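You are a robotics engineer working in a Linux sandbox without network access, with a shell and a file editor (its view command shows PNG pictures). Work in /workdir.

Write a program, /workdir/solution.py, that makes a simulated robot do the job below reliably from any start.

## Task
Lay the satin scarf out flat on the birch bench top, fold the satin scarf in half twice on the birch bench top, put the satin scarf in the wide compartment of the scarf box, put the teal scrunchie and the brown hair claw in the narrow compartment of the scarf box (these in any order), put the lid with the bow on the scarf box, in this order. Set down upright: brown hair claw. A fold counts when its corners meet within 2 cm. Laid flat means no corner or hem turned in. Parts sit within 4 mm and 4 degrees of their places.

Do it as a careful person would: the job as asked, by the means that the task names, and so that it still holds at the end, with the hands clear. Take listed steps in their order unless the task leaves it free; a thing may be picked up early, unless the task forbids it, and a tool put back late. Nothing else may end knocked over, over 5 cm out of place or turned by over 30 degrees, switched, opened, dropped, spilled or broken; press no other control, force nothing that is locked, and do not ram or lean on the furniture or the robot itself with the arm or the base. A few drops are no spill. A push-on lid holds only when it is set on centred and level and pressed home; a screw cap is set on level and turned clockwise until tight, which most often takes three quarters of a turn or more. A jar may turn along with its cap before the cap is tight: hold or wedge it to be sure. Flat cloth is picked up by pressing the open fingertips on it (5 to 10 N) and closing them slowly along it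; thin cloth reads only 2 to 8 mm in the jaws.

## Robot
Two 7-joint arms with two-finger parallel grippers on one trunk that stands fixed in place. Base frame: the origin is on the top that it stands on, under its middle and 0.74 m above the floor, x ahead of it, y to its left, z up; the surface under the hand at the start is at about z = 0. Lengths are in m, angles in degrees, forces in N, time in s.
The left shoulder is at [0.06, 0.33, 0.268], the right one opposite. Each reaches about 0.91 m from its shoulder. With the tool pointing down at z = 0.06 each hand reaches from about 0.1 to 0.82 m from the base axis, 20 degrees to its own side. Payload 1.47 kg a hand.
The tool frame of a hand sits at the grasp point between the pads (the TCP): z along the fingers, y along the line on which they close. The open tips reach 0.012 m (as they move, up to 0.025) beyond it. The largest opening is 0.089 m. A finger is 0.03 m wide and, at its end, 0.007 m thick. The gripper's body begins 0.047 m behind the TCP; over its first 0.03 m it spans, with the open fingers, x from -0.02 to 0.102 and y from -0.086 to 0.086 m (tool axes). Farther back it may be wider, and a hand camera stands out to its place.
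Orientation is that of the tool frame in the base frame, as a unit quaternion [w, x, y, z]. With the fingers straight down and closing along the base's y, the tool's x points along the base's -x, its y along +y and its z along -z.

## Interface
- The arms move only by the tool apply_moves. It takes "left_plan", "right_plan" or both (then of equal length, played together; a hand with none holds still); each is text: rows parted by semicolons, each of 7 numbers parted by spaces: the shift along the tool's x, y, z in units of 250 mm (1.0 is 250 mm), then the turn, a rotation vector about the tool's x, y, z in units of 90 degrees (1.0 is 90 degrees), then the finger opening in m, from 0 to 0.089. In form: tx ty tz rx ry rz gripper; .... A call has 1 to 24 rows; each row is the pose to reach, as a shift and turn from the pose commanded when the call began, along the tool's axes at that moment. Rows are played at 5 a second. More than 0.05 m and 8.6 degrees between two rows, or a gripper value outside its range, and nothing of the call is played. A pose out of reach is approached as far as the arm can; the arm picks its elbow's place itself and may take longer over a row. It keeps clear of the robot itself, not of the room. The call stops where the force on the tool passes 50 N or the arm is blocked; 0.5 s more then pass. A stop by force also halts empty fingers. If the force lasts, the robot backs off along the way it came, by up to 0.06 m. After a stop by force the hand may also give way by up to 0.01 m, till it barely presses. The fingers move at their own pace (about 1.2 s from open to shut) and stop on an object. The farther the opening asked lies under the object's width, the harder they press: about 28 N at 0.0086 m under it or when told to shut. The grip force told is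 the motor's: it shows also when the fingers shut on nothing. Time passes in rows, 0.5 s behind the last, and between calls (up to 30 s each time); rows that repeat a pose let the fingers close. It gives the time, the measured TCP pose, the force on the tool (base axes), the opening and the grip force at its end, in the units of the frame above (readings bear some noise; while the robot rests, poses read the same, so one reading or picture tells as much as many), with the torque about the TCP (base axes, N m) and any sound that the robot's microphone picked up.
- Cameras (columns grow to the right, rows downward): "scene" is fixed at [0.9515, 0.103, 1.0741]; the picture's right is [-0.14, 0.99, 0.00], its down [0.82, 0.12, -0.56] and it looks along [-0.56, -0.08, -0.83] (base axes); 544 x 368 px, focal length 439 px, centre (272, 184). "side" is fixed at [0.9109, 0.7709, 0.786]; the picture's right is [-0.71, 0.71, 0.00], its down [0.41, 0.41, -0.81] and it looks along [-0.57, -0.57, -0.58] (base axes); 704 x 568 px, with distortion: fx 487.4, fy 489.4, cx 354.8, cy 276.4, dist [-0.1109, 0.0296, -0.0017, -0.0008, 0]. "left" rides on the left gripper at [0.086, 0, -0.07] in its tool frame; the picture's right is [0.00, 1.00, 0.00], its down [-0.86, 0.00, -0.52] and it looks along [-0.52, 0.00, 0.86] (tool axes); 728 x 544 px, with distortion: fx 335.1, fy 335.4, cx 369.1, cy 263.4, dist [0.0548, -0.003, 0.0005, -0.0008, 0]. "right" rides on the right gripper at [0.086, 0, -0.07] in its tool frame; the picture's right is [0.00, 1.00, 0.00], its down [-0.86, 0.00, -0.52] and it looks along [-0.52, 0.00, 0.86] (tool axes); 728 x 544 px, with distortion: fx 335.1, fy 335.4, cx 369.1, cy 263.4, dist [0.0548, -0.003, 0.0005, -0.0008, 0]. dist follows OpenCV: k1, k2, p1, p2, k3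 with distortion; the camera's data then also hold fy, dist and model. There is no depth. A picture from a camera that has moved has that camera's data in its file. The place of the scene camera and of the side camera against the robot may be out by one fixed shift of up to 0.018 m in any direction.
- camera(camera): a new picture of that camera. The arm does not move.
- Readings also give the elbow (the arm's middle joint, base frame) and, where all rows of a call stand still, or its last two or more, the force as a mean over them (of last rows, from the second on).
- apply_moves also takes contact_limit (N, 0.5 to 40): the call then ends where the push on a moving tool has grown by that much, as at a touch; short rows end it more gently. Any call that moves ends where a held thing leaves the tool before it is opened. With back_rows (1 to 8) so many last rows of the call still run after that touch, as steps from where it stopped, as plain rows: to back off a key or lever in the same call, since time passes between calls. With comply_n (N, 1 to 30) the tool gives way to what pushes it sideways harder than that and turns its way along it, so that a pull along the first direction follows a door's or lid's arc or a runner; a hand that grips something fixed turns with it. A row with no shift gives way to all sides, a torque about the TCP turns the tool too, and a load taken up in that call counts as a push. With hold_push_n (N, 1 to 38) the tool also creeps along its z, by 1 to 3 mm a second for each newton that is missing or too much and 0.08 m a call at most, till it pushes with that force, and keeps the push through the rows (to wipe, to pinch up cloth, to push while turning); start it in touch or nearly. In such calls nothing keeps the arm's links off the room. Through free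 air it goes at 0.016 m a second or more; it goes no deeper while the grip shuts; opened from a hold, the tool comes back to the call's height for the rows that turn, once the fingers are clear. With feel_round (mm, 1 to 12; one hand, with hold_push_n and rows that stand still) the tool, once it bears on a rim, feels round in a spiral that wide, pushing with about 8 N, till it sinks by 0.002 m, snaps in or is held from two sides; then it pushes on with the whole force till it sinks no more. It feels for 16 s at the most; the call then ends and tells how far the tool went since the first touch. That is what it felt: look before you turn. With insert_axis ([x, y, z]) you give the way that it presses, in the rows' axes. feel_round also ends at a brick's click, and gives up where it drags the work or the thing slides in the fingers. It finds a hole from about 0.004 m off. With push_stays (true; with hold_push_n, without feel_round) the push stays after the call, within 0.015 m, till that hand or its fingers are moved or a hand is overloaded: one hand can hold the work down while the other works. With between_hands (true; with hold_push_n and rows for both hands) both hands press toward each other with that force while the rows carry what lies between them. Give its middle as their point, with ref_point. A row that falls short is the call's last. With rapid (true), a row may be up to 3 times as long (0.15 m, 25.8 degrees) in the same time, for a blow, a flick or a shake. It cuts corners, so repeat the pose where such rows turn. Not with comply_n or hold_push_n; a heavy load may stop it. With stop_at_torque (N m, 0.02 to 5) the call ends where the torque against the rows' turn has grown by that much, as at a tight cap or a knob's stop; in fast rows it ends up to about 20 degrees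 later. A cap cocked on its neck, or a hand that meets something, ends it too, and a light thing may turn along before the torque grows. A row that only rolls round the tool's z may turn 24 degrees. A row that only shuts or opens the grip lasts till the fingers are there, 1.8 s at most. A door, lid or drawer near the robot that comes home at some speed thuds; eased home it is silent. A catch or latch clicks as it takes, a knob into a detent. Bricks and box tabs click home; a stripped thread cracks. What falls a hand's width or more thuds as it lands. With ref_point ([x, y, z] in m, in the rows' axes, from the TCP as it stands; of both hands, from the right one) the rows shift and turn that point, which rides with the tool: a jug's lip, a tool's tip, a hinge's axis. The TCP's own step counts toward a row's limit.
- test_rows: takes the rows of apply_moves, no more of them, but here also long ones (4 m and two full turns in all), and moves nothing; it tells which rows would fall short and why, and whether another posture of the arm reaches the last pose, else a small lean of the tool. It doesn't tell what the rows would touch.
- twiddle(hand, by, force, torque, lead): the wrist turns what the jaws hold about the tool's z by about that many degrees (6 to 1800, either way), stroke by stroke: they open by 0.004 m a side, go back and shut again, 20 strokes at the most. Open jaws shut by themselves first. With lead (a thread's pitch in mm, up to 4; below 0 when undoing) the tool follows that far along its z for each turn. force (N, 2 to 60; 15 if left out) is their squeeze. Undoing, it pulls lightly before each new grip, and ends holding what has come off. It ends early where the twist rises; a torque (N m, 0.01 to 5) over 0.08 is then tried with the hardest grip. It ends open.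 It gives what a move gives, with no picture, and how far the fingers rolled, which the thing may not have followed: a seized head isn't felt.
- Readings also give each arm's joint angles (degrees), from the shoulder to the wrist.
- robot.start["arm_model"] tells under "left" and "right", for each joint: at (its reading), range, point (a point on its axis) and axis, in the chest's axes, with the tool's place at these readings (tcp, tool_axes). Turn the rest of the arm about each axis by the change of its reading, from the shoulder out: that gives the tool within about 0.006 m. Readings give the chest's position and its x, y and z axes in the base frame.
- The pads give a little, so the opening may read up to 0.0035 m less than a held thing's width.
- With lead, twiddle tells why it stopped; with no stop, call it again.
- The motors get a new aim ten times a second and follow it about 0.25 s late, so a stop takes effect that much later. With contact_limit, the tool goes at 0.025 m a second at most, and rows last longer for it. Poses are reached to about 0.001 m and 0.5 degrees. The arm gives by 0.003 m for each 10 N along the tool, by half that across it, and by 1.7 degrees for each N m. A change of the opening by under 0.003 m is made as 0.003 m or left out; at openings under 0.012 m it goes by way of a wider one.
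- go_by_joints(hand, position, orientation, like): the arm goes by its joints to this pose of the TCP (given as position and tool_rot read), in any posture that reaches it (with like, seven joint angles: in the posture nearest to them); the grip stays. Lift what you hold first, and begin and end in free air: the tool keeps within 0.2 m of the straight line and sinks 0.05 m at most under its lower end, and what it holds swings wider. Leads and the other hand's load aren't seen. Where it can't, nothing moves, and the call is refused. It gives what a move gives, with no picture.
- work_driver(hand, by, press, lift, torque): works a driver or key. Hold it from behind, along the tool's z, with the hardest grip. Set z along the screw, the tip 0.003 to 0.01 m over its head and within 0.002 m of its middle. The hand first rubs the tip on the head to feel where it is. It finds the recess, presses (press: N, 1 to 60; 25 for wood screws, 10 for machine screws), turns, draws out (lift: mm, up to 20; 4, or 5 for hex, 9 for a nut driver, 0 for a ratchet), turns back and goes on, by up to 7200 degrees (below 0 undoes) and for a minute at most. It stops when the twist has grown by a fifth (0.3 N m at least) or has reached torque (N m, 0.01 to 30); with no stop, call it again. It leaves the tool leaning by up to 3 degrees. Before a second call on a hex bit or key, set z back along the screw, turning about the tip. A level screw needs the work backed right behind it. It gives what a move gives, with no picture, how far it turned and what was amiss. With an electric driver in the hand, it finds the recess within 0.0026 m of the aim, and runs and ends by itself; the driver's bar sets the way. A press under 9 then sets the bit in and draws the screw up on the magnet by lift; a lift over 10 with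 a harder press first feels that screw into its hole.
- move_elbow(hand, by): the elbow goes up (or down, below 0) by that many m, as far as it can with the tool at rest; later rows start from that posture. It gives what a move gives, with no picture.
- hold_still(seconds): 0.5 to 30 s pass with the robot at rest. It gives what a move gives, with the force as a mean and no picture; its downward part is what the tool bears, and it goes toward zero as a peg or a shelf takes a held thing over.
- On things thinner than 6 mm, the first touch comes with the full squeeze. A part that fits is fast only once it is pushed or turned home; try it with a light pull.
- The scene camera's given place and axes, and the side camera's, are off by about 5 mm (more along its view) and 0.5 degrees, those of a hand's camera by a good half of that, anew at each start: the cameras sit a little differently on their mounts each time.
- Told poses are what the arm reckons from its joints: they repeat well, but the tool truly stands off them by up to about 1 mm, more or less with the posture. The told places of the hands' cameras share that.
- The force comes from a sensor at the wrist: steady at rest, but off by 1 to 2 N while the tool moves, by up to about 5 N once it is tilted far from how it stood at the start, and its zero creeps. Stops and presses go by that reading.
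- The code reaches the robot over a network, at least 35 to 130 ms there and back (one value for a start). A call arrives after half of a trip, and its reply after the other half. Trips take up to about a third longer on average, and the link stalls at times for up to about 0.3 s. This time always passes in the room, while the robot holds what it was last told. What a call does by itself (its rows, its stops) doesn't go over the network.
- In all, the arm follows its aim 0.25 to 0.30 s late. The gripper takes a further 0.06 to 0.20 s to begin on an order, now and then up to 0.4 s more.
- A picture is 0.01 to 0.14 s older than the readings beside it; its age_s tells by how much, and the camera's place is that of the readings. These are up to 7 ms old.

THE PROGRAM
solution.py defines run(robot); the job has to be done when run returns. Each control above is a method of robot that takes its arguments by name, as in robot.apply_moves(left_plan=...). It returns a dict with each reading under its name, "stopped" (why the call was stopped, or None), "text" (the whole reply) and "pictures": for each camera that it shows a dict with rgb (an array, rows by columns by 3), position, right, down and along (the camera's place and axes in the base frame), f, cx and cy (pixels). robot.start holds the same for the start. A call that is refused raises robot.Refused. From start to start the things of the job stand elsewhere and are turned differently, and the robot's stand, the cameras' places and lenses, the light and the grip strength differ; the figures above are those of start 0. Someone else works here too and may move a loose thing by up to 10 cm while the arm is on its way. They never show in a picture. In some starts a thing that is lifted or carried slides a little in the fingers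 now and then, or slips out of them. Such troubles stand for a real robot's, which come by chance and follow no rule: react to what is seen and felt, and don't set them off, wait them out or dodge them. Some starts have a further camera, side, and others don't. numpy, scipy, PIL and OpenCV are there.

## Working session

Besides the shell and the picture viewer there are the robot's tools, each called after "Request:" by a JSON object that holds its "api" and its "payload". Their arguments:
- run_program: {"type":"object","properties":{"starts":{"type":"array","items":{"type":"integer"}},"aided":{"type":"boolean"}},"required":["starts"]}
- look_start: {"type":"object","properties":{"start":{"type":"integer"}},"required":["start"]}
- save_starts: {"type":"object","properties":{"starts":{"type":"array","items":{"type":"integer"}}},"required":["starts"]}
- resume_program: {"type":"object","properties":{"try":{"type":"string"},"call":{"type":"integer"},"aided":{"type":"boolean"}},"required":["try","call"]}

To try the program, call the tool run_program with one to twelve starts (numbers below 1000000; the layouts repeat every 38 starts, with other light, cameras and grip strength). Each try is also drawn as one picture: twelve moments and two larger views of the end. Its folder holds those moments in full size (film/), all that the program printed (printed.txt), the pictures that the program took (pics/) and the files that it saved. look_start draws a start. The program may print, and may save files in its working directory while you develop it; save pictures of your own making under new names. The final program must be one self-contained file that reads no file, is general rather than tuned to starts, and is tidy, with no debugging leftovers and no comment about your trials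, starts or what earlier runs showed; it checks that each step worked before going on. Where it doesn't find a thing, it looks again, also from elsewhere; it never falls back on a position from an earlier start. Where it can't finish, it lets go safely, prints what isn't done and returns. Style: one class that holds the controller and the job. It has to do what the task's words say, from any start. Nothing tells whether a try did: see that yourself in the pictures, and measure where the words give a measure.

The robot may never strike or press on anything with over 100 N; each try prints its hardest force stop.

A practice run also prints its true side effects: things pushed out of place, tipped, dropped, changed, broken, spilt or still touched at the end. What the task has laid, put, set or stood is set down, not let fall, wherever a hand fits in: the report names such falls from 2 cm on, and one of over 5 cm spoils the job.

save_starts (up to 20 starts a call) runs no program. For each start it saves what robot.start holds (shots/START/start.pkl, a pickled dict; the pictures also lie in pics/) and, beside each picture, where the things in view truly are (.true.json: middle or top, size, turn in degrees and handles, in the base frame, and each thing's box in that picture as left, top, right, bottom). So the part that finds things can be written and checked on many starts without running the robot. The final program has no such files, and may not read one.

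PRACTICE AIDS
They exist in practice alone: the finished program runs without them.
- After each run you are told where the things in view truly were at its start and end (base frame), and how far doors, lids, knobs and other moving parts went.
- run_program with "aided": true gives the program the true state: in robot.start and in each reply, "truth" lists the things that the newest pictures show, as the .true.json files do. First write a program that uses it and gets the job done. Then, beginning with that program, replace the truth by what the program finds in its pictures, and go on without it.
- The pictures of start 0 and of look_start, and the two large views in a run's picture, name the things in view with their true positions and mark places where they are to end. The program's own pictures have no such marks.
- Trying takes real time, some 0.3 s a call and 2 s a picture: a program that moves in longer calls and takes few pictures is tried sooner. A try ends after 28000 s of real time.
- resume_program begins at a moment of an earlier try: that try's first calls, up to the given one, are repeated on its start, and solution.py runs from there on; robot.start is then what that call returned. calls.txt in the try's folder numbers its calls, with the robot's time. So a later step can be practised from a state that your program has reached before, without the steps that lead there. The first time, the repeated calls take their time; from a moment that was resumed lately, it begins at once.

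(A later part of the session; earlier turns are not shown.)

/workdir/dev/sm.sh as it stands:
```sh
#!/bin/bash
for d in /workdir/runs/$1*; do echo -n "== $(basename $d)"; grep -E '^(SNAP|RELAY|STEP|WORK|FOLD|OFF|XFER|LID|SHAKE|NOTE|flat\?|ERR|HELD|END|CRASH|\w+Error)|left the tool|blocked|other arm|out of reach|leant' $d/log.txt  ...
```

Request:
{"api": "run_program", "payload": {"starts": [570,571,572,573,576,579,580,582,587,589,591,594], "aided": true}}

```text
start 570: the program ran to its end; ended at 338 s after 209 calls; force stops 0; side effects: none; picture: runs/024_start570/film.png
truly, at the start (base frame, m): satin scarf middle [0.338, -0.008, 0.018], its own corners [[0.383, -0.082, 0.0], [0.427, 0.051, 0.0], [0.265, 0.127, 0.003], [0.215, -0.097, 0.0]], 30% lying open; birch bench top top [0.238, -0.03, 0.0], turned 90.0 degrees; wide compartment of the scarf box top [0.529, 0.207, 0.004], turned -81.0 degrees; teal scrunchie middle [0.19, 0.232, 0.014], its own corners [[0.167, 0.249, 0.015], [0.176, 0.206, 0.013], [0.216, 0.223, 0.013], [0.19, 0.261, 0.014]], 72% lying open; narrow compartment of the scarf box top [0.387, 0.185, 0.004], turned -81.0 degrees; brown hair claw middle [0.227, 0.156, 0.019], turned -56.0 degrees; scarf box middle [0.493, 0.201, 0.021], turned -81.0 degrees; scarf box lid middle [0.484, -0.345, 0.021], turned 102.0 degrees; small dish middle [0.208, 0.194, 0.005], turned -64.0 degrees
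truly, at the end (base frame, m): satin scarf middle [0.402, -0.162, 0.004], its own corners [[0.472, -0.063, 0.003], [0.48, -0.072, 0.001], [0.501, -0.093, 0.0], [0.477, -0.085, 0.0]], 27% lying open; birch bench top top [0.238, -0.03, 0.0], turned 90.0 degrees; wide compartment of the scarf box top [0.529, 0.207, 0.004], turned -81.0 degrees; teal scrunchie middle [0.205, 0.197, 0.014], its own corners [[0.183, 0.213, 0.015], [0.192, 0.171, 0.013], [0.232, 0.188, 0.013], [0.205, 0.226, 0.014]], 71% lying open; narrow compartment of the scarf box top [0.387, 0.185, 0.004], turned -81.0 degrees; brown hair claw middle [0.242, 0.123, 0.019], turned -57.0 degrees; scarf box middle [0.493, 0.201, 0.021], turned -81.0 degrees; scarf box lid middle [0.461, -0.52, 0.021], turned 90.0 degrees; small dish middle [0.225, 0.158, 0.005], turned -63.0 degrees

start 571: the program ran to its end; ended at 225 s after 144 calls; force stops 0; side effects: none; picture: runs/024_start571/film.png
truly, at the start (base frame, m): satin scarf middle [0.419, -0.043, 0.019], its own corners [[0.454, -0.123, 0.0], [0.501, 0.006, 0.0], [0.373, 0.08, 0.003], [0.281, -0.113, 0.0]], 27% lying open; birch bench top top [0.238, -0.03, 0.0], turned 90.0 degrees; wide compartment of the scarf box top [0.421, 0.249, 0.004], turned 99.0 degrees; teal scrunchie middle [0.223, 0.361, 0.014], its own corners [[0.211, 0.386, 0.015], [0.199, 0.344, 0.013], [0.243, 0.341, 0.013], [0.236, 0.387, 0.014]], 70% lying open; narrow compartment of the scarf box top [0.563, 0.271, 0.004], turned 99.0 degrees; brown hair claw middle [0.223, 0.277, 0.019], turned -82.0 degrees; scarf box middle [0.457, 0.254, 0.021], turned 99.0 degrees; scarf box lid middle [0.469, -0.346, 0.021], turned 2.0 degrees; small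 dish middle [0.223, 0.319, 0.005], turned -90.0 degrees
truly, at the end (base frame, m): satin scarf middle [0.497, -0.017, 0.004], its own corners [[0.576, 0.07, 0.003], [0.563, 0.086, 0.002], [0.528, 0.09, 0.001], [0.552, 0.077, 0.011]], 28% lying open; birch bench top top [0.238, -0.03, 0.0], turned 90.0 degrees; wide compartment of the scarf box top [0.421, 0.249, 0.004], turned 99.0 degrees; teal scrunchie middle [0.223, 0.361, 0.014], its own corners [[0.211, 0.386, 0.015], [0.199, 0.344, 0.013], [0.243, 0.341, 0.013], [0.236, 0.387, 0.014]], 70% lying open; narrow compartment of the scarf box top [0.563, 0.271, 0.004], turned 99.0 degrees; brown hair claw middle [0.223, 0.277, 0.019], turned -82.0 degrees; scarf box middle [0.457, 0.254, 0.021], turned 99.0 degrees; scarf box lid middle [0.48, -0.5, 0.021], turned 0.0 degrees; small dish middle [0.223, 0.319, 0.005], turned -90.0 degrees
truly, parts that move: teal postal box right front ear turns from 90 (shut) to 0 (open) degrees: -0 at the start, -0 to -0 on the way, -0 at the end; teal postal box right side turns from 90 (shut) to 0 (open) degrees: 0 at the start, 0 to 0 on the way, 0 at the end
crash

start 572: the program ran to its end; ended at 214 s after 141 calls; force stops 1, the hardest at 50 N; side effects: none; picture: runs/024_start572/film.png
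truly, at the start (base frame, m): satin scarf middle [0.379, 0.009, 0.018], its own corners [[0.397, -0.055, 0.0], [0.466, 0.051, 0.001], [0.363, 0.118, 0.002], [0.217, -0.007, 0.0]], 27% lying open; birch bench top top [0.238, -0.03, 0.0], turned 90.0 degrees; wide compartment of the scarf box top [0.518, 0.398, 0.004], turned -1.0 degrees; teal scrunchie middle [0.25, 0.232, 0.014], its own corners [[0.272, 0.214, 0.015], [0.264, 0.257, 0.013], [0.223, 0.241, 0.013], [0.249, 0.203, 0.014]], 72% lying open; narrow compartment of the scarf box top [0.514, 0.255, 0.004], turned -1.0 degrees; brown hair claw middle [0.214, 0.308, 0.019], turned 123.0 degrees; scarf box middle [0.517, 0.361, 0.021], turned -1.0 degrees; scarf box lid middle [0.466, -0.324, 0.021], turned -11.0 degrees; small dish middle [0.232, 0.27, 0.005], turned 115.0 degrees
truly, at the end (base frame, m): satin scarf middle [0.443, -0.054, 0.018], its own corners [[0.51, 0.03, 0.001], [0.541, 0.02, 0.002], [0.475, 0.015, 0.002], [0.471, 0.04, 0.002]], 24% lying open; birch bench top top [0.238, -0.03, 0.0], turned 90.0 degrees; wide compartment of the scarf box top [0.518, 0.398, 0.004], turned -1.0 degrees; teal scrunchie middle [0.25, 0.233, 0.014], its own corners [[0.272, 0.215, 0.015], [0.264, 0.258, 0.013], [0.223, 0.242, 0.013], [0.249, 0.204, 0.014]], 69% lying open; narrow compartment of the scarf box top [0.514, 0.255, 0.004], turned -1.0 degrees; brown hair claw middle [0.214, 0.309, 0.019], turned 123.0 degrees; scarf box middle [0.517, 0.361, 0.021], turned -1.0 degrees; scarf box lid middle [0.48, -0.439, 0.021], turned 0.0 degrees; red scrunchie middle [0.24, -0.464, 0.014], its own corners [[0.263, -0.48, 0.014], [0.26, -0.444, 0.013], [0.216, -0.446, 0.013], [0.217, -0.48, 0.014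]], 71% lying open; pink hair claw middle [0.24, -0.546, 0.019], turned 90.0 degrees; order tray middle [0.195, -0.505, 0.006], turned 90.0 degrees; ribbon reel middle [0.15, -0.464, 0.015], turned 90.0 degrees; hair pin tin middle [0.15, -0.546, 0.014], turned 90.0 degrees

start 573: the program ran to its end; ended at 266 s after 174 calls; force stops 0; side effects: none; picture: runs/024_start573/film.png
truly, at the start (base frame, m): satin scarf middle [0.363, -0.017, 0.021], its own corners [[0.391, -0.078, 0.0], [0.435, 0.042, 0.0], [0.256, 0.061, 0.001], [0.25, -0.114, 0.0]], 29% lying open; birch bench top top [0.238, -0.03, 0.0], turned 90.0 degrees; wide compartment of the scarf box top [0.46, 0.335, 0.004], turned 90.0 degrees; teal scrunchie middle [0.241, 0.27, 0.014], its own corners [[0.251, 0.296, 0.015], [0.213, 0.275, 0.013], [0.24, 0.241, 0.013], [0.269, 0.277, 0.014]], 71% lying open; narrow compartment of the scarf box top [0.603, 0.335, 0.004], turned 90.0 degrees; brown hair claw middle [0.18, 0.212, 0.019], turned -129.0 degrees; scarf box middle [0.497, 0.335, 0.021], turned 90.0 degrees; scarf box lid middle [0.477, -0.421, 0.021], turned -85.0 degrees; small dish middle [0.21, 0.241, 0.005], turned -137.0 degrees
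truly, at the end (base frame, m): satin scarf middle [0.325, -0.047, 0.009], its own corners [[0.217, 0.015, 0.001], [0.157, -0.02, 0.002], [0.469, 0.04, 0.0], [0.383, 0.095, 0.01]], 40% lying open; birch bench top top [0.238, -0.03, 0.0], turned 90.0 degrees; wide compartment of the scarf box top [0.46, 0.335, 0.004], turned 90.0 degrees; teal scrunchie middle [0.241, 0.27, 0.014], its own corners [[0.251, 0.296, 0.015], [0.213, 0.275, 0.013], [0.24, 0.241, 0.013], [0.269, 0.277, 0.014]], 71% lying open; narrow compartment of the scarf box top [0.603, 0.335, 0.004], turned 90.0 degrees; brown hair claw middle [0.18, 0.212, 0.019], turned -129.0 degrees; scarf box middle [0.497, 0.335, 0.021], turned 90.0 degrees; scarf box lid middle [0.477, -0.421, 0.021], turned -85.0 degrees; red scrunchie middle [0.24, -0.464, 0.014], its own corners [[0.263, -0.48, 0.014], [0.26, -0.444, 0.013], [0.216, -0.446, 0.013], [0.217, -0.48, 0.014]], 71% lying open; pink hair claw middle [0.24, -0.546, 0.019], turned 90.0 degrees; order tray middle [0.195, -0.505, 0.006], turned 90.0 degrees; ribbon reel middle [0.15, -0.464, 0.015], turned 90.0 degrees; hair pin tin middle [0.15, -0.546, 0.014], turned 90.0 degrees

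start 576: the program ran to its end; ended at 193 s after 125 calls; force stops 0; side effects: none; picture: runs/024_start576/film.png
truly, at the start (base frame, m): satin scarf middle [0.382, -0.043, 0.02], its own corners [[0.418, -0.114, 0.0], [0.442, 0.025, 0.0], [0.327, 0.109, 0.004], [0.228, -0.104, 0.0]], 32% lying open; birch bench top top [0.238, -0.03, 0.0], turned 90.0 degrees; wide compartment of the scarf box top [0.451, 0.248, 0.004], turned 93.0 degrees; teal scrunchie middle [0.216, 0.157, 0.014], its own corners [[0.22, 0.129, 0.015], [0.244, 0.166, 0.013], [0.203, 0.182, 0.013], [0.196, 0.136, 0.014]], 72% lying open; narrow compartment of the scarf box top [0.594, 0.257, 0.004], turned 93.0 degrees; brown hair claw middle [0.241, 0.237, 0.019], turned 81.0 degrees; scarf box middle [0.488, 0.25, 0.021], turned 93.0 degrees; scarf box lid middle [0.474, -0.387, 0.021], turned -174.0 degrees; small dish middle [0.229, 0.197, 0.005], turned 73.0 degrees
truly, at the end (base frame, m): satin scarf middle [0.524, -0.015, 0.005], its own corners [[0.62, 0.074, 0.0], [0.427, -0.041, 0.018], [0.612, 0.071, 0.015], [0.61, 0.08, 0.003]], 26% lying open; birch bench top top [0.238, -0.03, 0.0], turned 90.0 degrees; wide compartment of the scarf box top [0.451, 0.248, 0.004], turned 93.0 degrees; teal scrunchie middle [0.216, 0.157, 0.014], its own corners [[0.22, 0.129, 0.015], [0.244, 0.166, 0.013], [0.203, 0.182, 0.013], [0.196, 0.136, 0.014]], 72% lying open; narrow compartment of the scarf box top [0.594, 0.257, 0.004], turned 93.0 degrees; brown hair claw middle [0.241, 0.237, 0.019], turned 81.0 degrees; scarf box middle [0.488, 0.25, 0.021], turned 93.0 degrees; scarf box lid middle [0.459, -0.5, 0.021], turned -180.0 degrees; small dish middle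 [0.229, 0.197, 0.005], turned 73.0 degrees
crash

start 579: the program did not end by itself; ended at 15073 s after 13030 calls; force stops 1, the hardest at 50 N; side effects: scarf on the floor; picture: runs/024_start579/film.png
truly, at the start (base frame, m): satin scarf middle [0.381, -0.076, 0.019], its own corners [[0.419, -0.139, 0.0], [0.445, 0.002, 0.0], [0.285, 0.046, 0.004], [0.313, -0.186, 0.0]], 30% lying open; birch bench top top [0.238, -0.03, 0.0], turned 90.0 degrees; wide compartment of the scarf box top [0.443, 0.296, 0.004], turned 80.0 degrees; teal scrunchie middle [0.222, 0.204, 0.014], its own corners [[0.225, 0.176, 0.015], [0.25, 0.212, 0.013], [0.21, 0.23, 0.013], [0.201, 0.184, 0.014]], 71% lying open; narrow compartment of the scarf box top [0.585, 0.271, 0.004], turned 80.0 degrees; brown hair claw middle [0.251, 0.283, 0.019], turned 78.0 degrees; scarf box middle [0.48, 0.29, 0.021], turned 80.0 degrees; scarf box lid middle [0.488, -0.352, 0.021], turned 13.0 degrees; small dish middle [0.237, 0.244, 0.005], turned 70.0 degrees
truly, at the end (base frame, m): satin scarf middle [0.625, -0.02, -0.727], its own corners [[0.514, -0.167, -0.74], [0.649, -0.04, -0.736], [0.782, -0.003, -0.733], [0.793, -0.049, -0.737]], 40% lying open; birch bench top top [0.238, -0.03, 0.0], turned 90.0 degrees; wide compartment of the scarf box top [0.443, 0.296, 0.004], turned 80.0 degrees; teal scrunchie middle [0.222, 0.204, 0.014], its own corners [[0.225, 0.176, 0.015], [0.25, 0.212, 0.013], [0.21, 0.23, 0.013], [0.201, 0.184, 0.014]], 71% lying open; narrow compartment of the scarf box top [0.585, 0.271, 0.004], turned 80.0 degrees; brown hair claw middle [0.251, 0.283, 0.019], turned 78.0 degrees; scarf box middle [0.48, 0.29, 0.021],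 turned 80.0 degrees; scarf box lid middle [0.481, -0.46, 0.021], turned 0.0 degrees; red scrunchie middle [0.24, -0.464, 0.014], its own corners [[0.263, -0.48, 0.014], [0.26, -0.444, 0.013], [0.216, -0.447, 0.013], [0.217, -0.48, 0.014]], 71% lying open; pink hair claw middle [0.24, -0.546, 0.019], turned 90.0 degrees; order tray middle [0.195, -0.505, 0.006], turned 90.0 degrees; ribbon reel middle [0.15, -0.464, 0.015], turned 90.0 degrees; hair pin tin middle [0.15, -0.546, 0.014], turned 90.0 degrees; small dish middle [0.237, 0.244, 0.005], turned 70.0 degrees

start 580: the program ran to its end; ended at 225 s after 137 calls; force stops 1, the hardest at 50 N; side effects: none; picture: runs/024_start580/film.png
truly, at the start (base frame, m): satin scarf middle [0.338, -0.074, 0.018], its own corners [[0.413, -0.152, 0.0], [0.434, 0.006, 0.001], [0.229, -0.042, 0.0], [0.281, -0.208, 0.0]], 36% lying open; birch bench top top [0.238, -0.03, 0.0], turned 90.0 degrees; wide compartment of the scarf box top [0.454, 0.218, 0.004], turned 91.0 degrees; teal scrunchie middle [0.253, 0.177, 0.014], its own corners [[0.28, 0.172, 0.015], [0.252, 0.206, 0.013], [0.225, 0.172, 0.013], [0.266, 0.151, 0.014]], 70% lying open; narrow compartment of the scarf box top [0.597, 0.219, 0.004], turned 91.0 degrees; brown hair claw middle [0.183, 0.224, 0.019], turned 153.0 degrees; scarf box middle [0.491, 0.218, 0.021], turned 91.0 degrees; scarf box lid middle [0.478, -0.446, 0.021], turned -84.0 degrees; small dish middle [0.218, 0.201, 0.005], turned 145.0 degrees
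truly, at the end (base frame, m): satin scarf middle [0.527, -0.018, 0.005], its own corners [[0.617, 0.073, 0.002], [0.614, 0.077, 0.0], [0.478, -0.042, 0.008], [0.601, 0.073, 0.005]], 27% lying open; birch bench top top [0.238, -0.03, 0.0], turned 90.0 degrees; wide compartment of the scarf box top [0.454, 0.218, 0.004], turned 91.0 degrees; teal scrunchie middle [0.253, 0.177, 0.014], its own corners [[0.28, 0.172, 0.015], [0.252, 0.206, 0.013], [0.225, 0.172, 0.013], [0.266, 0.151, 0.014]], 70% lying open; narrow compartment of the scarf box top [0.597, 0.219, 0.004], turned 91.0 degrees; brown hair claw middle [0.183, 0.224, 0.019], turned 153.0 degrees; scarf box middle [0.491, 0.218, 0.021], turned 91.0 degrees; scarf box lid middle [0.48, -0.48, 0.021], turned -90.0 degrees; small dish middle [0.218, 0.201, 0.005], turned 145.0 degrees
crash

start 582: the program ran to its end; ended at 282 s after 188 calls; force stops 0; side effects: none; picture: runs/024_start582/film.png
truly, at the start (base frame, m): satin scarf middle [0.449, 0.099, 0.022], its own corners [[0.434, 0.038, 0.0], [0.546, 0.081, 0.0], [0.511, 0.182, 0.0], [0.274, 0.141, 0.0]], 26% lying open; birch bench top top [0.288, 0.164, 0.0], turned 45.0 degrees; wide compartment of the scarf box top [0.632, 0.236, 0.004], turned 59.0 degrees; teal scrunchie middle [0.419, 0.3, 0.014], its own corners [[0.414, 0.273, 0.015], [0.448, 0.3, 0.013], [0.415, 0.328, 0.013], [0.393, 0.288, 0.014]], 71% lying open; narrow compartment of the scarf box top [0.755, 0.162, 0.004], turned 59.0 degrees; brown hair claw middle [0.47, 0.367, 0.019], turned 61.0 degrees; scarf box middle [0.664, 0.217, 0.021], turned 59.0 degrees; scarf box lid middle [0.26, -0.194, 0.021], turned -129.0 degrees; small dish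 middle [0.444, 0.334, 0.005], turned 53.0 degrees
truly, at the end (base frame, m): satin scarf middle [0.392, -0.05, 0.007], its own corners [[0.51, -0.157, 0.004], [0.405, 0.069, 0.0], [0.394, 0.074, 0.001], [0.454, 0.061, 0.0]], 30% lying open; birch bench top top [0.288, 0.164, 0.0], turned 45.0 degrees; wide compartment of the scarf box top [0.632, 0.236, 0.004], turned 59.0 degrees; teal scrunchie middle [0.419, 0.3, 0.014], its own corners [[0.414, 0.273, 0.015], [0.448, 0.3, 0.013], [0.415, 0.328, 0.013], [0.393, 0.288, 0.014]], 71% lying open; narrow compartment of the scarf box top [0.755, 0.162, 0.004], turned 59.0 degrees; brown hair claw middle [0.47, 0.367, 0.019], turned 61.0 degrees; scarf box middle [0.664, 0.217, 0.021], turned 59.0 degrees; scarf box lid middle [0.44, 0.579, 0.021], turned -90.0 degrees
truly, parts that move: right window handle turns from 0 (shut) to 90 (open) degrees: 0 at the start, 0 to 0 on the way, 0 at the end

start 587: the program ran to its end; ended at 297 s after 160 calls; force stops 0; side effects: none; picture: runs/024_start587/film.png
truly, at the start (base frame, m): satin scarf middle [0.429, 0.012, 0.019], its own corners [[0.416, -0.089, 0.0], [0.51, 0.018, 0.0], [0.379, 0.121, 0.0], [0.283, 0.003, 0.002]], 33% lying open; birch bench top top [0.288, 0.164, 0.0], turned 45.0 degrees; wide compartment of the scarf box top [0.669, 0.168, 0.004], turned -47.0 degrees; teal scrunchie middle [0.459, 0.338, 0.014], its own corners [[0.454, 0.366, 0.015], [0.431, 0.329, 0.013], [0.472, 0.313, 0.013], [0.479, 0.359, 0.014]], 72% lying open; narrow compartment of the scarf box top [0.563, 0.072, 0.004], turned -47.0 degrees; brown hair claw middle [0.433, 0.258, 0.019], turned -99.0 degrees; scarf box middle [0.642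, 0.143, 0.021], turned -47.0 degrees; scarf box lid middle [0.262, -0.202, 0.021], turned 52.0 degrees; small dish middle [0.446, 0.298, 0.005], turned -107.0 degrees; right window handle middle [0.182, 0.717, 0.607], turned to 0.0 degrees (shut 0.0, open 90.0)
truly, at the end (base frame, m): satin scarf middle [0.296, -0.038, 0.006], its own corners [[0.099, -0.093, 0.006], [0.319, -0.137, 0.002], [0.512, -0.087, 0.0], [0.376, -0.032, 0.0]], 41% lying open; birch bench top top [0.288, 0.164, 0.0], turned 45.0 degrees; wide compartment of the scarf box top [0.669, 0.168, 0.004], turned -47.0 degrees; teal scrunchie middle [0.459, 0.338, 0.014], its own corners [[0.454, 0.366, 0.015], [0.431, 0.329, 0.013], [0.472, 0.313, 0.013], [0.479, 0.359, 0.014]], 72% lying open; narrow compartment of the scarf box top [0.563, 0.072, 0.004], turned -47.0 degrees; brown hair claw middle [0.433, 0.258, 0.019], turned -99.0 degrees; scarf box middle [0.642, 0.143, 0.021], turned -47.0 degrees; scarf box lid middle [0.42, 0.561, 0.021], turned 90.0 degrees
truly, parts that move: right window handle turns from 0 (shut) to 90 (open) degrees: 0 at the start, 0 to 0 on the way, 0 at the end

start 589: the program ran to its end; ended at 183 s after 122 calls; force stops 0; side effects: none; picture: runs/024_start589/film.png
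truly, at the start (base frame, m): satin scarf middle [0.321, -0.002, 0.017], its own corners [[0.407, -0.091, 0.002], [0.422, 0.046, 0.0], [0.202, 0.047, 0.0], [0.212, -0.162, 0.0]], 44% lying open; birch bench top top [0.238, -0.03, 0.0], turned 90.0 degrees; wide compartment of the scarf box top [0.525, 0.305, 0.004], turned -178.0 degrees; teal scrunchie middle [0.203, 0.325, 0.014], its own corners [[0.184, 0.346, 0.015], [0.186, 0.302, 0.013], [0.228, 0.312, 0.013], [0.208, 0.354, 0.014]], 73% lying open; narrow compartment of the scarf box top [0.521, 0.448, 0.004], turned -178.0 degrees; brown hair claw middle [0.228, 0.245, 0.019], turned -65.0 degrees; scarf box middle [0.524, 0.342, 0.021], turned -178.0 degrees; scarf box lid middle [0.482, -0.437, 0.021], turned -169.0 degrees; small dish middle [0.215, 0.285, 0.005], turned -73.0 degrees
truly, at the end (base frame, m): satin scarf middle [0.434, -0.053, 0.012], its own corners [[0.433, -0.049, 0.0], [0.444, 0.027, 0.001], [0.474, 0.047, 0.012], [0.537, -0.021, 0.003]], 27% lying open; birch bench top top [0.238, -0.03, 0.0], turned 90.0 degrees; wide compartment of the scarf box top [0.525, 0.305, 0.004], turned -178.0 degrees; teal scrunchie middle [0.203, 0.325, 0.014], its own corners [[0.184, 0.346, 0.015], [0.186, 0.302, 0.013], [0.228, 0.312, 0.013], [0.208, 0.354, 0.014]], 73% lying open; narrow compartment of the scarf box top [0.521, 0.448, 0.004], turned -178.0 degrees; brown hair claw middle [0.228, 0.245, 0.019], turned -65.0 degrees; scarf box middle [0.524, 0.342, 0.021], turned -178.0 degrees; scarf box lid middle [0.482, -0.437, 0.021], turned -169.0 degrees; red scrunchie middle [0.24, -0.464, 0.014], its own corners [[0.263, -0.48, 0.014], [0.26, -0.444, 0.013], [0.216, -0.447, 0.013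], [0.217, -0.48, 0.014]], 71% lying open; pink hair claw middle [0.24, -0.546, 0.019], turned 90.0 degrees; order tray middle [0.195, -0.505, 0.006], turned 90.0 degrees; ribbon reel middle [0.15, -0.464, 0.015], turned 90.0 degrees; hair pin tin middle [0.15, -0.546, 0.014], turned 90.0 degrees

start 591: the program ran to its end; ended at 311 s after 188 calls; force stops 0; side effects: none; picture: runs/024_start591/film.png
truly, at the start (base frame, m): satin scarf middle [0.448, 0.045, 0.018], its own corners [[0.423, -0.044, 0.0], [0.549, 0.004, 0.0], [0.408, 0.153, 0.0], [0.317, 0.027, 0.003]], 31% lying open; birch bench top top [0.288, 0.164, 0.0], turned 45.0 degrees; wide compartment of the scarf box top [0.646, 0.245, 0.004], turned 49.0 degrees; teal scrunchie middle [0.459, 0.38, 0.014], its own corners [[0.438, 0.361, 0.015], [0.482, 0.361, 0.013], [0.473, 0.404, 0.013], [0.43, 0.385, 0.014]], 71% lying open; narrow compartment of the scarf box top [0.754, 0.15, 0.004], turned 49.0 degrees; brown hair claw middle [0.54, 0.402, 0.019], turned 23.0 degrees; scarf box middle [0.674, 0.22, 0.021], turned 49.0 degrees; scarf box lid middle [0.231, -0.158, 0.021], turned 137.0 degrees; small dish middle [0.499, 0.391, 0.005], turned 15.0 degrees
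truly, at the end (base frame, m): satin scarf middle [0.38, -0.151, 0.006], its own corners [[0.475, -0.195, 0.001], [0.477, -0.19, 0.0], [0.403, -0.294, 0.001], [0.413, -0.292, 0.002]], 36% lying open; birch bench top top [0.288, 0.164, 0.0], turned 45.0 degrees; wide compartment of the scarf box top [0.646, 0.245, 0.004], turned 49.0 degrees; teal scrunchie middle [0.459, 0.38, 0.014], its own corners [[0.438, 0.361, 0.015], [0.482, 0.361, 0.013], [0.473, 0.404, 0.013], [0.43, 0.385, 0.014]], 71% lying open; narrow compartment of the scarf box top [0.754, 0.15, 0.004], turned 49.0 degrees; brown hair claw middle [0.54, 0.402, 0.019], turned 23.0 degrees; scarf box middle [0.674, 0.22, 0.021], turned 49.0 degrees; scarf box lid middle [0.441, 0.6, 0.021], turned 90.0 degrees; small dish middle [0.499, 0.391, 0.005], turned 15.0 degrees
truly, parts that move: right window handle turns from 0 (shut) to 90 (open) degrees: 0 at the start, 0 to 0 on the way, 0 at the end; teal postal box right front ear turns from 90 (shut) to 0 (open) degrees: -0 at the start, -0 to -0 on the way, -0 at the end; teal postal box right side turns from 90 (shut) to 0 (open) degrees: 0 at the start, 0 to 0 on the way, 0 at the end
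crash

start 594: the program ran to its end; ended at 304 s after 181 calls; force stops 0; side effects: none; picture: runs/024_start594/film.png
truly, at the start (base frame, m): satin scarf middle [0.264, 0.105, 0.019], its own corners [[0.277, 0.03, 0.0], [0.371, 0.112, 0.0], [0.22, 0.18, 0.0], [0.085, 0.043, 0.0]], 36% lying open; birch bench top top [0.217, 0.235, 0.0], turned 45.0 degrees; wide compartment of the scarf box top [0.613, 0.327, 0.004], turned 40.0 degrees; teal scrunchie middle [0.388, 0.446, 0.014], its own corners [[0.37, 0.424, 0.015], [0.414, 0.432, 0.013], [0.398, 0.473, 0.013], [0.359, 0.447, 0.014]], 70% lying open; narrow compartment of the scarf box top [0.706, 0.218, 0.004], turned 40.0 degrees; brown hair claw middle [0.464, 0.482, 0.019], turned 33.0 degrees; scarf box middle [0.637, 0.299, 0.021], turned 40.0 degrees; scarf box lid middle [0.18, -0.121, 0.021], turned -39.0 degrees; small dish middle [0.426, 0.464, 0.005], turned 25.0 degrees
truly, at the end (base frame, m): satin scarf middle [0.399, 0.099, 0.003], its own corners [[0.63, 0.132, 0.001], [0.406, -0.04, 0.0], [0.167, 0.064, 0.002], [0.361, 0.34, 0.003]], 92% lying open; birch bench top top [0.217, 0.235, 0.0], turned 45.0 degrees; wide compartment of the scarf box top [0.613, 0.327, 0.004], turned 40.0 degrees; teal scrunchie middle [0.388, 0.446, 0.014], its own corners [[0.37, 0.424, 0.015], [0.414, 0.432, 0.013], [0.398, 0.473, 0.013], [0.359, 0.447, 0.014]], 70% lying open; narrow compartment of the scarf box top [0.706, 0.218, 0.004], turned 40.0 degrees; brown hair claw middle [0.464, 0.482, 0.019], turned 33.0 degrees; scarf box middle [0.637, 0.299, 0.021], turned 40.0 degrees; scarf box lid middle [0.199, -0.108, 0.021], turned -38.0 degrees; small dish middle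 [0.426, 0.464, 0.005], turned 25.0 degrees
```

```bash
cd /workdir/dev; head -n 420 ../runs/024_start579/log.txt > /tmp/l && tail -n 3 ../runs/024_start579/log.txt | cut -c1-200; cp /tmp/l ../runs/024_start579/log.txt; df -h /workdir | tail -1; ./sm.sh 024 'out of reach, approached as far as the arm can: row 1( /|$)' | cut -c1-520
```

```text
    #13028 apply rows 7 {'rapid': True} t=15070 dt=2.2 w=2 |l [0.404, 0.491, 0.144] F[2.3, -1.0, -1.7] gap 0.0497/0.1 J[-19, -10, -5, 142, -1, 47, 0] |r [0.388, -0.146, 0.497] F[1.8, -1.5, -0.3] gap 0
   ! 13028 stops so far: 1, the hardest at 50 N
  pic 13029 right [[0.514, -0.167, -0.74], [0.649, -0.04, -0.736], [0.782, -0.003, -0.733], [0.793, -0.049, -0.737]] 0.4 -0.67
/dev/vda        252G   11G   71G  14% /
== 024_start570A.3 LOSTl#44 A.32 A.31 NOTE wd#81 right A.79 A.97 A.97 
 FOLD 1 d 25 t=217 #123 92 12.6 [-340 4 -345 -1][-171 -170 169 167] HELD 2.0 1.6 [21 1 25 -4] z[22 0 9 3] z[50 0 39 3] low [-15 7 -22 6][-156 -165 167 175] ERR True 16 [173 340 167 358] .98 [-7 7 2 6][-172 -166 169 176] 
 FOLD 2 d 37 t=248 #147 2 6.7 [-347 -339 2 -4][83 79 73 88] HELD 2.8 3.6 [35 27 4 0] z[17 18 1 0] z[39 41 1 0] low [-30 -30 15 -1][84 82 84 93] NOTE wd#167 ERR True 18 [167 175 174 176] 1.0 [45 52 58 42][93 91 86 95] 
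 XFER A #173 .1 -1 [-4 3 8 -7][2 -1 -6 5] NOTE jam HELD 11.2 [6 5 6 5] z[6 2 0 0] hang [150 160 182 174][12 2 7 -20][21 8 -18 -11] laid [-7 1 19 -13][20 10 -15 -16] ERR 45 [-8 1 20 -13][21 10 -15 -17][185 169 172 172] at -6 
 XFER B #193 .1 3 [-9 0 21 -12][20 11 -13 -18] HELD 2.4 [4 2 2 2] z[4 1 0 0] hang [146 156 176 169][6 5 2 -13][17 6 -15 -8] laid [-10 -2 18 -6][17 7 -16 -8] ERR 42 [-9 -2 17 -6][16 6 -16 -6][188 167 166 171] at -18 END t=338 wall=2035 
== 024_start571LOSTr#28 A.26 A.96 A.96 A.97 
 FOLD 1 d 35 t=163 #98 92 5.7 [-337 7 -342 -5][-172 -167 174 168] HELD 2.0 2.0 [33 6 32 7] z[10 1 12 3] z[35 1 39 3] low [-20 22 -23 11][-164 -166 171 172] ERR True 19 [343 166 358 171] .98 [9 28 41 48][-170 -171 175 173] 
 FOLD 2 d 37 t=193 #120 -1 6.1 [-347 -348 -1 -2][82 75 67 86] HELD 2.0 2.0 [34 34 5 4] z[24 17 4 1] z[47 40 5 1] low [-28 -30 24 16][63 54 44 63] NOTE wd#140 ERR True 52 [174 179 177 178] 1.07 [-18 6 31 17][66 54 48 63] ERR False 21 [174 179 177 178] .53 [-18 6 31 17][66 54 48 63] CRASH Traceback (most recent call last): ValueError: min() iterable argument is empty END t=225 wall=1222 
== 024_start572A.26 A.96 A.98 
 FOLD 1 d 25 t=130 #76 88 7.0 [-347 -2 -340 2][-170 -170 171 174] HELD 1.5 1.9 [29 0 23 8] z[16 5 20 1] z[47 5 49 1] low [-14 21 -12 11][-176 -181 163 160] ERR True 12 [167 341 170 360] .99 [13 22 -1 11][-184 -182 164 161] 
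 FOLD 2 d 28 t=159 #99 1 5.1 [-349 -353 -5 -6][86 74 72 81] HELD 2.7 2.3 [27 30 5 4] z[17 13 5 4] z[43 39 5 4] low [-21 -23 25 20][85 77 81 89] NOTE wd#118 ERR True 30 [169 170 180 179] 1.02 [30 57 53 47][99 85 84 91] 
 XFER C #123 .0 -4 [-14 9 5 1][12 -7 -7 1] NOTE jam HELD 11.0 [-14 -11 -7 -7] z[4 5 3 4] hang [136 199 200 187][41 -16 11 -37][8 1 -3 -6] laid [-24 11 39 -26][20 1 -16 -5] ERR 73 [-24 11 39 -26][20 1 -16 -5][99 172 166 188] at 47 END t=214 wall=1367 
== 024_start573A.29 A.68 A.93 A.98 
 FOLD 1 d 35 t=132 #73 92 5.4 [-336 9 -347 -2][-171 -174 173 171] HELD 2.0 2.0 [31 5 35 5] z[11 1 11 7] z[37 1 38 7] low [-22 21 -29 6][-167 -170 172 174] ERR True 16 [171 346 168 358] .98 [51 66 -6 3][-163 -162 179 180] 
 FOLD 2 d 28 t=163 #96 12 3.9 [-349 -350 -3 -2][86 77 73 88] HELD 2.8 1.6 [24 25 2 2] z[26 36 6 1] z[54 64 5 1] low [-12 -10 27 28][73 65 67 82] NOTE wd#116 ERR True 23 [175 171 180 177] .99 [10 20 31 28][80 78 71 86] 
 XFER A #121 .0 -1 [-12 -2 9 6][1 -1 -8 7] HELD 3.6 [8 4 5 5] z[4 5 2 3] hang [136 144 181 178][12 10 -5 -17][9 5 -11 -3] laid [-19 -14 18 14][9 3 -12 -1] ERR 42 [-18 -13 18 13][9 3 -12 -1][173 185 174 173] at 6 
 XFER B #138 .0 1 [-18 -13 18 13][10 4 -13 -1] HELD 2.8 [3 3 4 3] z[0 2 1 2] hang [136 142 175 176][8 6 -3 -11][5 -4 -4 3] laid [-16 -14 18 12][4 -1 -6 3] ERR 35 [-16 -13 18 12][4 -2 -6 3][172 181 176 180] at 0 
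 XFER D #156 .0 -7 [-16 -13 18 12][5 -1 -6 3] HELD 1.6 [11 10 18 10] z[2 4 24 2] hang [199 198 -10 200][-25 -57 -26 107][7 -4 -49 45] laid [-91 -158 157 91][8 -9 -38 39] ERR 318 [-91 -158 158 91][8 -9 -37 39][128 261 153 330] at 95 END t=265 wall=1751 
== 024_start576A.32 A.77 A.99 
 FOLD 1 d 25 t=129 #76 87 4.8 [-350 1 -344 -4][-171 -175 170 177] HELD 1.5 1.5 [24 -7 23 -1] z[10 3 17 1] z[40 3 48 1] low [-28 8 -25 1][-182 -190 164 159] ERR True 17 [352 167 359 161] .99 [34 24 26 27][-176 -189 164 160] 
 FOLD 2 d 28 t=158 #99 -2 4.5 [-352 -356 -16 -2][84 83 90 81] HELD 2.1 2.1 [3 28 1 1] z[1 12 2 0] z[6 40 3 0] low [-176 -28 -8 2][-43 77 88 83] NOTE wd#121 ERR True 225 [169 176 176 179] 1.03 [-185 -6 -8 2][-42 78 87 82] ERR False 15 [169 176 176 179] .51 [-185 -6 -8 2][-42 78 87 82] CRASH Traceback (most recent call last): ValueError: min() iterable argument is empty END t=193 wall=1052 
== 024_start579A.3 A.72 A.98 
 FOLD 1 d 35 t=124 #76 -87 4.8 [-334 8 -346 -4][-170 -168 172 167] HELD 2.1 2.1 [25 3 34 2] z[35 0 11 5] z[59 0 38 5] low [-20 20 -30 7][-161 -168 170 175] ERR True 20 [168 358 173 343] .98 [1 21 2 9][-170 -168 170 175] 
 FOLD 2 d 37 t=154 #99 3 5.1 [-350 -351 -11 -7][-90 -70 -76 -84] HELD 3.1 3.6 [27 30 -4 -3] z[13 18 12 5] z[35 40 12 5] low [-46 -45 -8 -3][-84 -69 -77 -86] | the scarf is nowhere to be seen t=203 | the scarf is nowhere to be seen t=223 | the scarf is nowhere to be seen t=242 | the scarf is nowhere to be seen t=264 | the scarf is nowhere to be seen t=283 | the scarf is nowhere to be seen t=308 | the scarf is nowhere to be seen t=330 | the scarf is nowhere to be seen t=350 | the scarf is nowhere to be seen t=370 
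== 024_start580A.35 A.5 A.67 A.98 
 FOLD 1 d 25 t=163 #92 86 4.9 [-338 5 -347 1][-169 -175 170 174] HELD 1.9 1.9 [22 2 26 -3] z[10 0 10 0] z[40 0 41 0] low [-17 19 -27 -4][-178 -171 176 179] ERR True 13 [346 170 358 169] .98 [43 48 24 17][-172 -170 174 179] 
 FOLD 2 d 28 t=193 #114 0 4.6 [-352 -347 0 -2][79 86 82 87] HELD 1.9 1.9 [9 23 5 5] z[0 19 5 0] z[16 39 6 0] low [-133 -20 9 7][-28 80 91 96] NOTE wd#134 ERR True 181 [171 175 177 177] 1.02 [-129 -7 9 6][-25 91 91 95] ERR False 14 [171 175 177 177] .51 [-129 -7 9 6][-25 91 91 95] CRASH Traceback (most recent call last): ValueError: min() iterable argument is empty END t=224 wall=1419 
== 024_start582A.25 A.75 A.99 
 FOLD 1 d 25 t=123 #70 47 3.5 [-345 -2 -346 0][-176 -171 174 172] HELD .5 2.1 [27 -5 4 4] z[10 4 1 1] z[10 4 1 1] low [-320 -7 -342 4][-160 -179 169 164] ERR False 342 [342 343 341 336] 1.96 [-349 -7 -343 4][-170 -179 169 164] A.98 
 FOLD 1 d 25 t=145 #89 46 3.4 [-344 -3 -345 2][-168 -171 171 172] HELD 2.1 2.1 [29 0 25 -2] z[12 4 8 1] z[38 4 37 1] low [-24 1 -23 5][-167 -167 173 175] ERR True 8 [346 168 354 169] .98 [8 5 36 37][-170 -169 173 172] 
 FOLD 2 d 37 t=171 #111 131 4.2 [-346 -347 -2 -3][-80 -83 -83 -84] HELD 4.4 3.1 [28 33 6 6] z[8 28 1 1] z[35 54 2 1] low [-38 -28 8 8][-87 -75 -84 -85] NOTE wd#131 ERR True 24 [181 172 187 177] 1.05 [57 63 46 44][-92 -93 -79 -80] 
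 XFER A #136 .0 -3 [5 11 -7 -9][-6 -7 7 6] HELD 3.6 [15 12 7 5] z[16 14 12 12] hang [160 174 171 164][9 10 -2 -18][-13 6 7 -1] laid [1 12 -2 -10][-7 6 3 -2] ERR 23 [0 12 -2 -10][-6 6 3 -2][182 160 176 172] at 6 
 XFER B #154 .1 1 [0 12 -2 -10][-6 6 3 -2] HELD 2.9 [7 6 8 8] z[1 0 1 0] hang [160 172 168 164][7 9 0 -16][-10 8 3 -1] laid [1 9 0 -10][-5 5 3 -3] ERR 21 [0 10 0 -10][-5 5 3 -3][179 162 175 171] at -1 
 XFER D #172 .1 0 [0 10 0 -10][-5 4 3 -2] HELD 3.1 [12 15 15 17] z[4 0 1 1] hang [-8 16 199 199][-62 -48 60 49][-6 19 -4 -9] laid [27 33 -25 -35][-3 9 0 -6] ERR 259 [-171 27 77 66][65 -43 -8 -13][229 201 225 88] at 55 END t=282 wall=1778 
== 024_start587A.33 A.79 A.41 A.32 SHAKE A.36 A.55 A.52 LOSTl#146 A.18 SHAKE A.4 END t=297 wall=1944 
== 024_start589A.43 NOTE wd#34 left A.64 A.97 
 FOLD 1 d 35 t=100 #59 91 6.1 [-347 3 -341 -3][-170 -173 172 169] HELD 1.9 1.9 [36 6 35 6] z[10 0 11 11] z[38 0 38 11] low [-25 16 -25 11][-172 -174 173 169] ERR True 16 [170 342 169 355] .98 [3 16 3 13][-171 -174 176 171] 
 FOLD 2 d 28 t=131 #82 0 5.4 [-346 -351 -4 -2][83 73 75 88] HELD 2.7 1.6 [14 27 4 4] z[2 13 8 0] z[30 40 8 0] low [-35 -25 11 13][81 73 77 90] NOTE wd#101 ERR True 22 [174 173 183 173] 1.0 [-2 11 11 11][88 71 77 89] 
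 XFER B #106 .0 -2 [-9 3 3 4][7 -10 -4 8] HELD 1.9 [1 18 17 18] z[0 8 2 0] hang [148 196 200 184][46 5 -61 11][24 -11 -42 29] laid [4 64 -42 -27][46 -27 -47 28] ERR 108 [4 64 -42 -27][46 -25 -48 27][213 151 181 144] at 3 END t=183 wall=1166 
== 024_start591NOTE wd#1 right LOSTl#32 A.32 A.55 A.67 A.69 A.96 A.97 
 FOLD 1 d 35 t=253 #141 -46 3.2 [-340 3 -338 1][-171 -174 169 171] HELD 2.0 2.0 [31 5 33 6] z[25 2 11 0] z[50 2 35 0] low [-24 10 -26 12][-161 -174 165 172] ERR True 20 [169 357 171 343] .98 [60 69 -9 7][-174 -169 165 172] 
 FOLD 2 d 37 t=279 #164 -126 3.2 [-349 -345 1 -3][85 69 78 87] HELD 3.6 2.9 [38 35 7 5] z[7 12 1 2] z[34 39 1 2] low [-28 -27 9 4][80 70 77 87] NOTE wd#185 ERR False 128 [143 215 173 266] 1.39 [-100 -105 22 15][74 73 76 83] ERR False 10 [143 215 173 266] .7 [-100 -105 22 15][74 73 76 83] CRASH Traceback (most recent call last): ValueError: min() iterable argument is empty END t=311 wall=1907 
== 024_start594A.36 NOTE wd#44 A.97 
 FOLD 1 d 25 t=78 #47 46 6.2 [-345 -4 -343 4][-167 -176 169 175] HELD 2.1 2.1 [31 1 22 -7] z[0 0 11 7] z[29 0 39 7] low [-6 25 -27 -1][-157 -164 169 184] ERR False 56 [360 154 359 144] .88 [-36 18 21 38][-157 -168 188 184] A.44 | the corners of a fold do not meet t=103 A.45 SHAKE A.42 A.85 LOSTl#108 A.99 
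 FOLD 1 d 25 t=201 #119 49 6.5 [-351 1 -339 2][-165 -172 169 174] HELD .0 1.5 [13 2 -1 0] z[27 1 1 1] z[27 1 1 1] low [-339 2 -346 -4][-154 -176 156 171] ERR False 342 [343 340 331 351] 1.97 [-350 2 -346 -4][-176 -176 156 170] A.99 | the corners of a fold do not meet t=223 A.99 A.99 A.95 END t=304 wall=1806 
```

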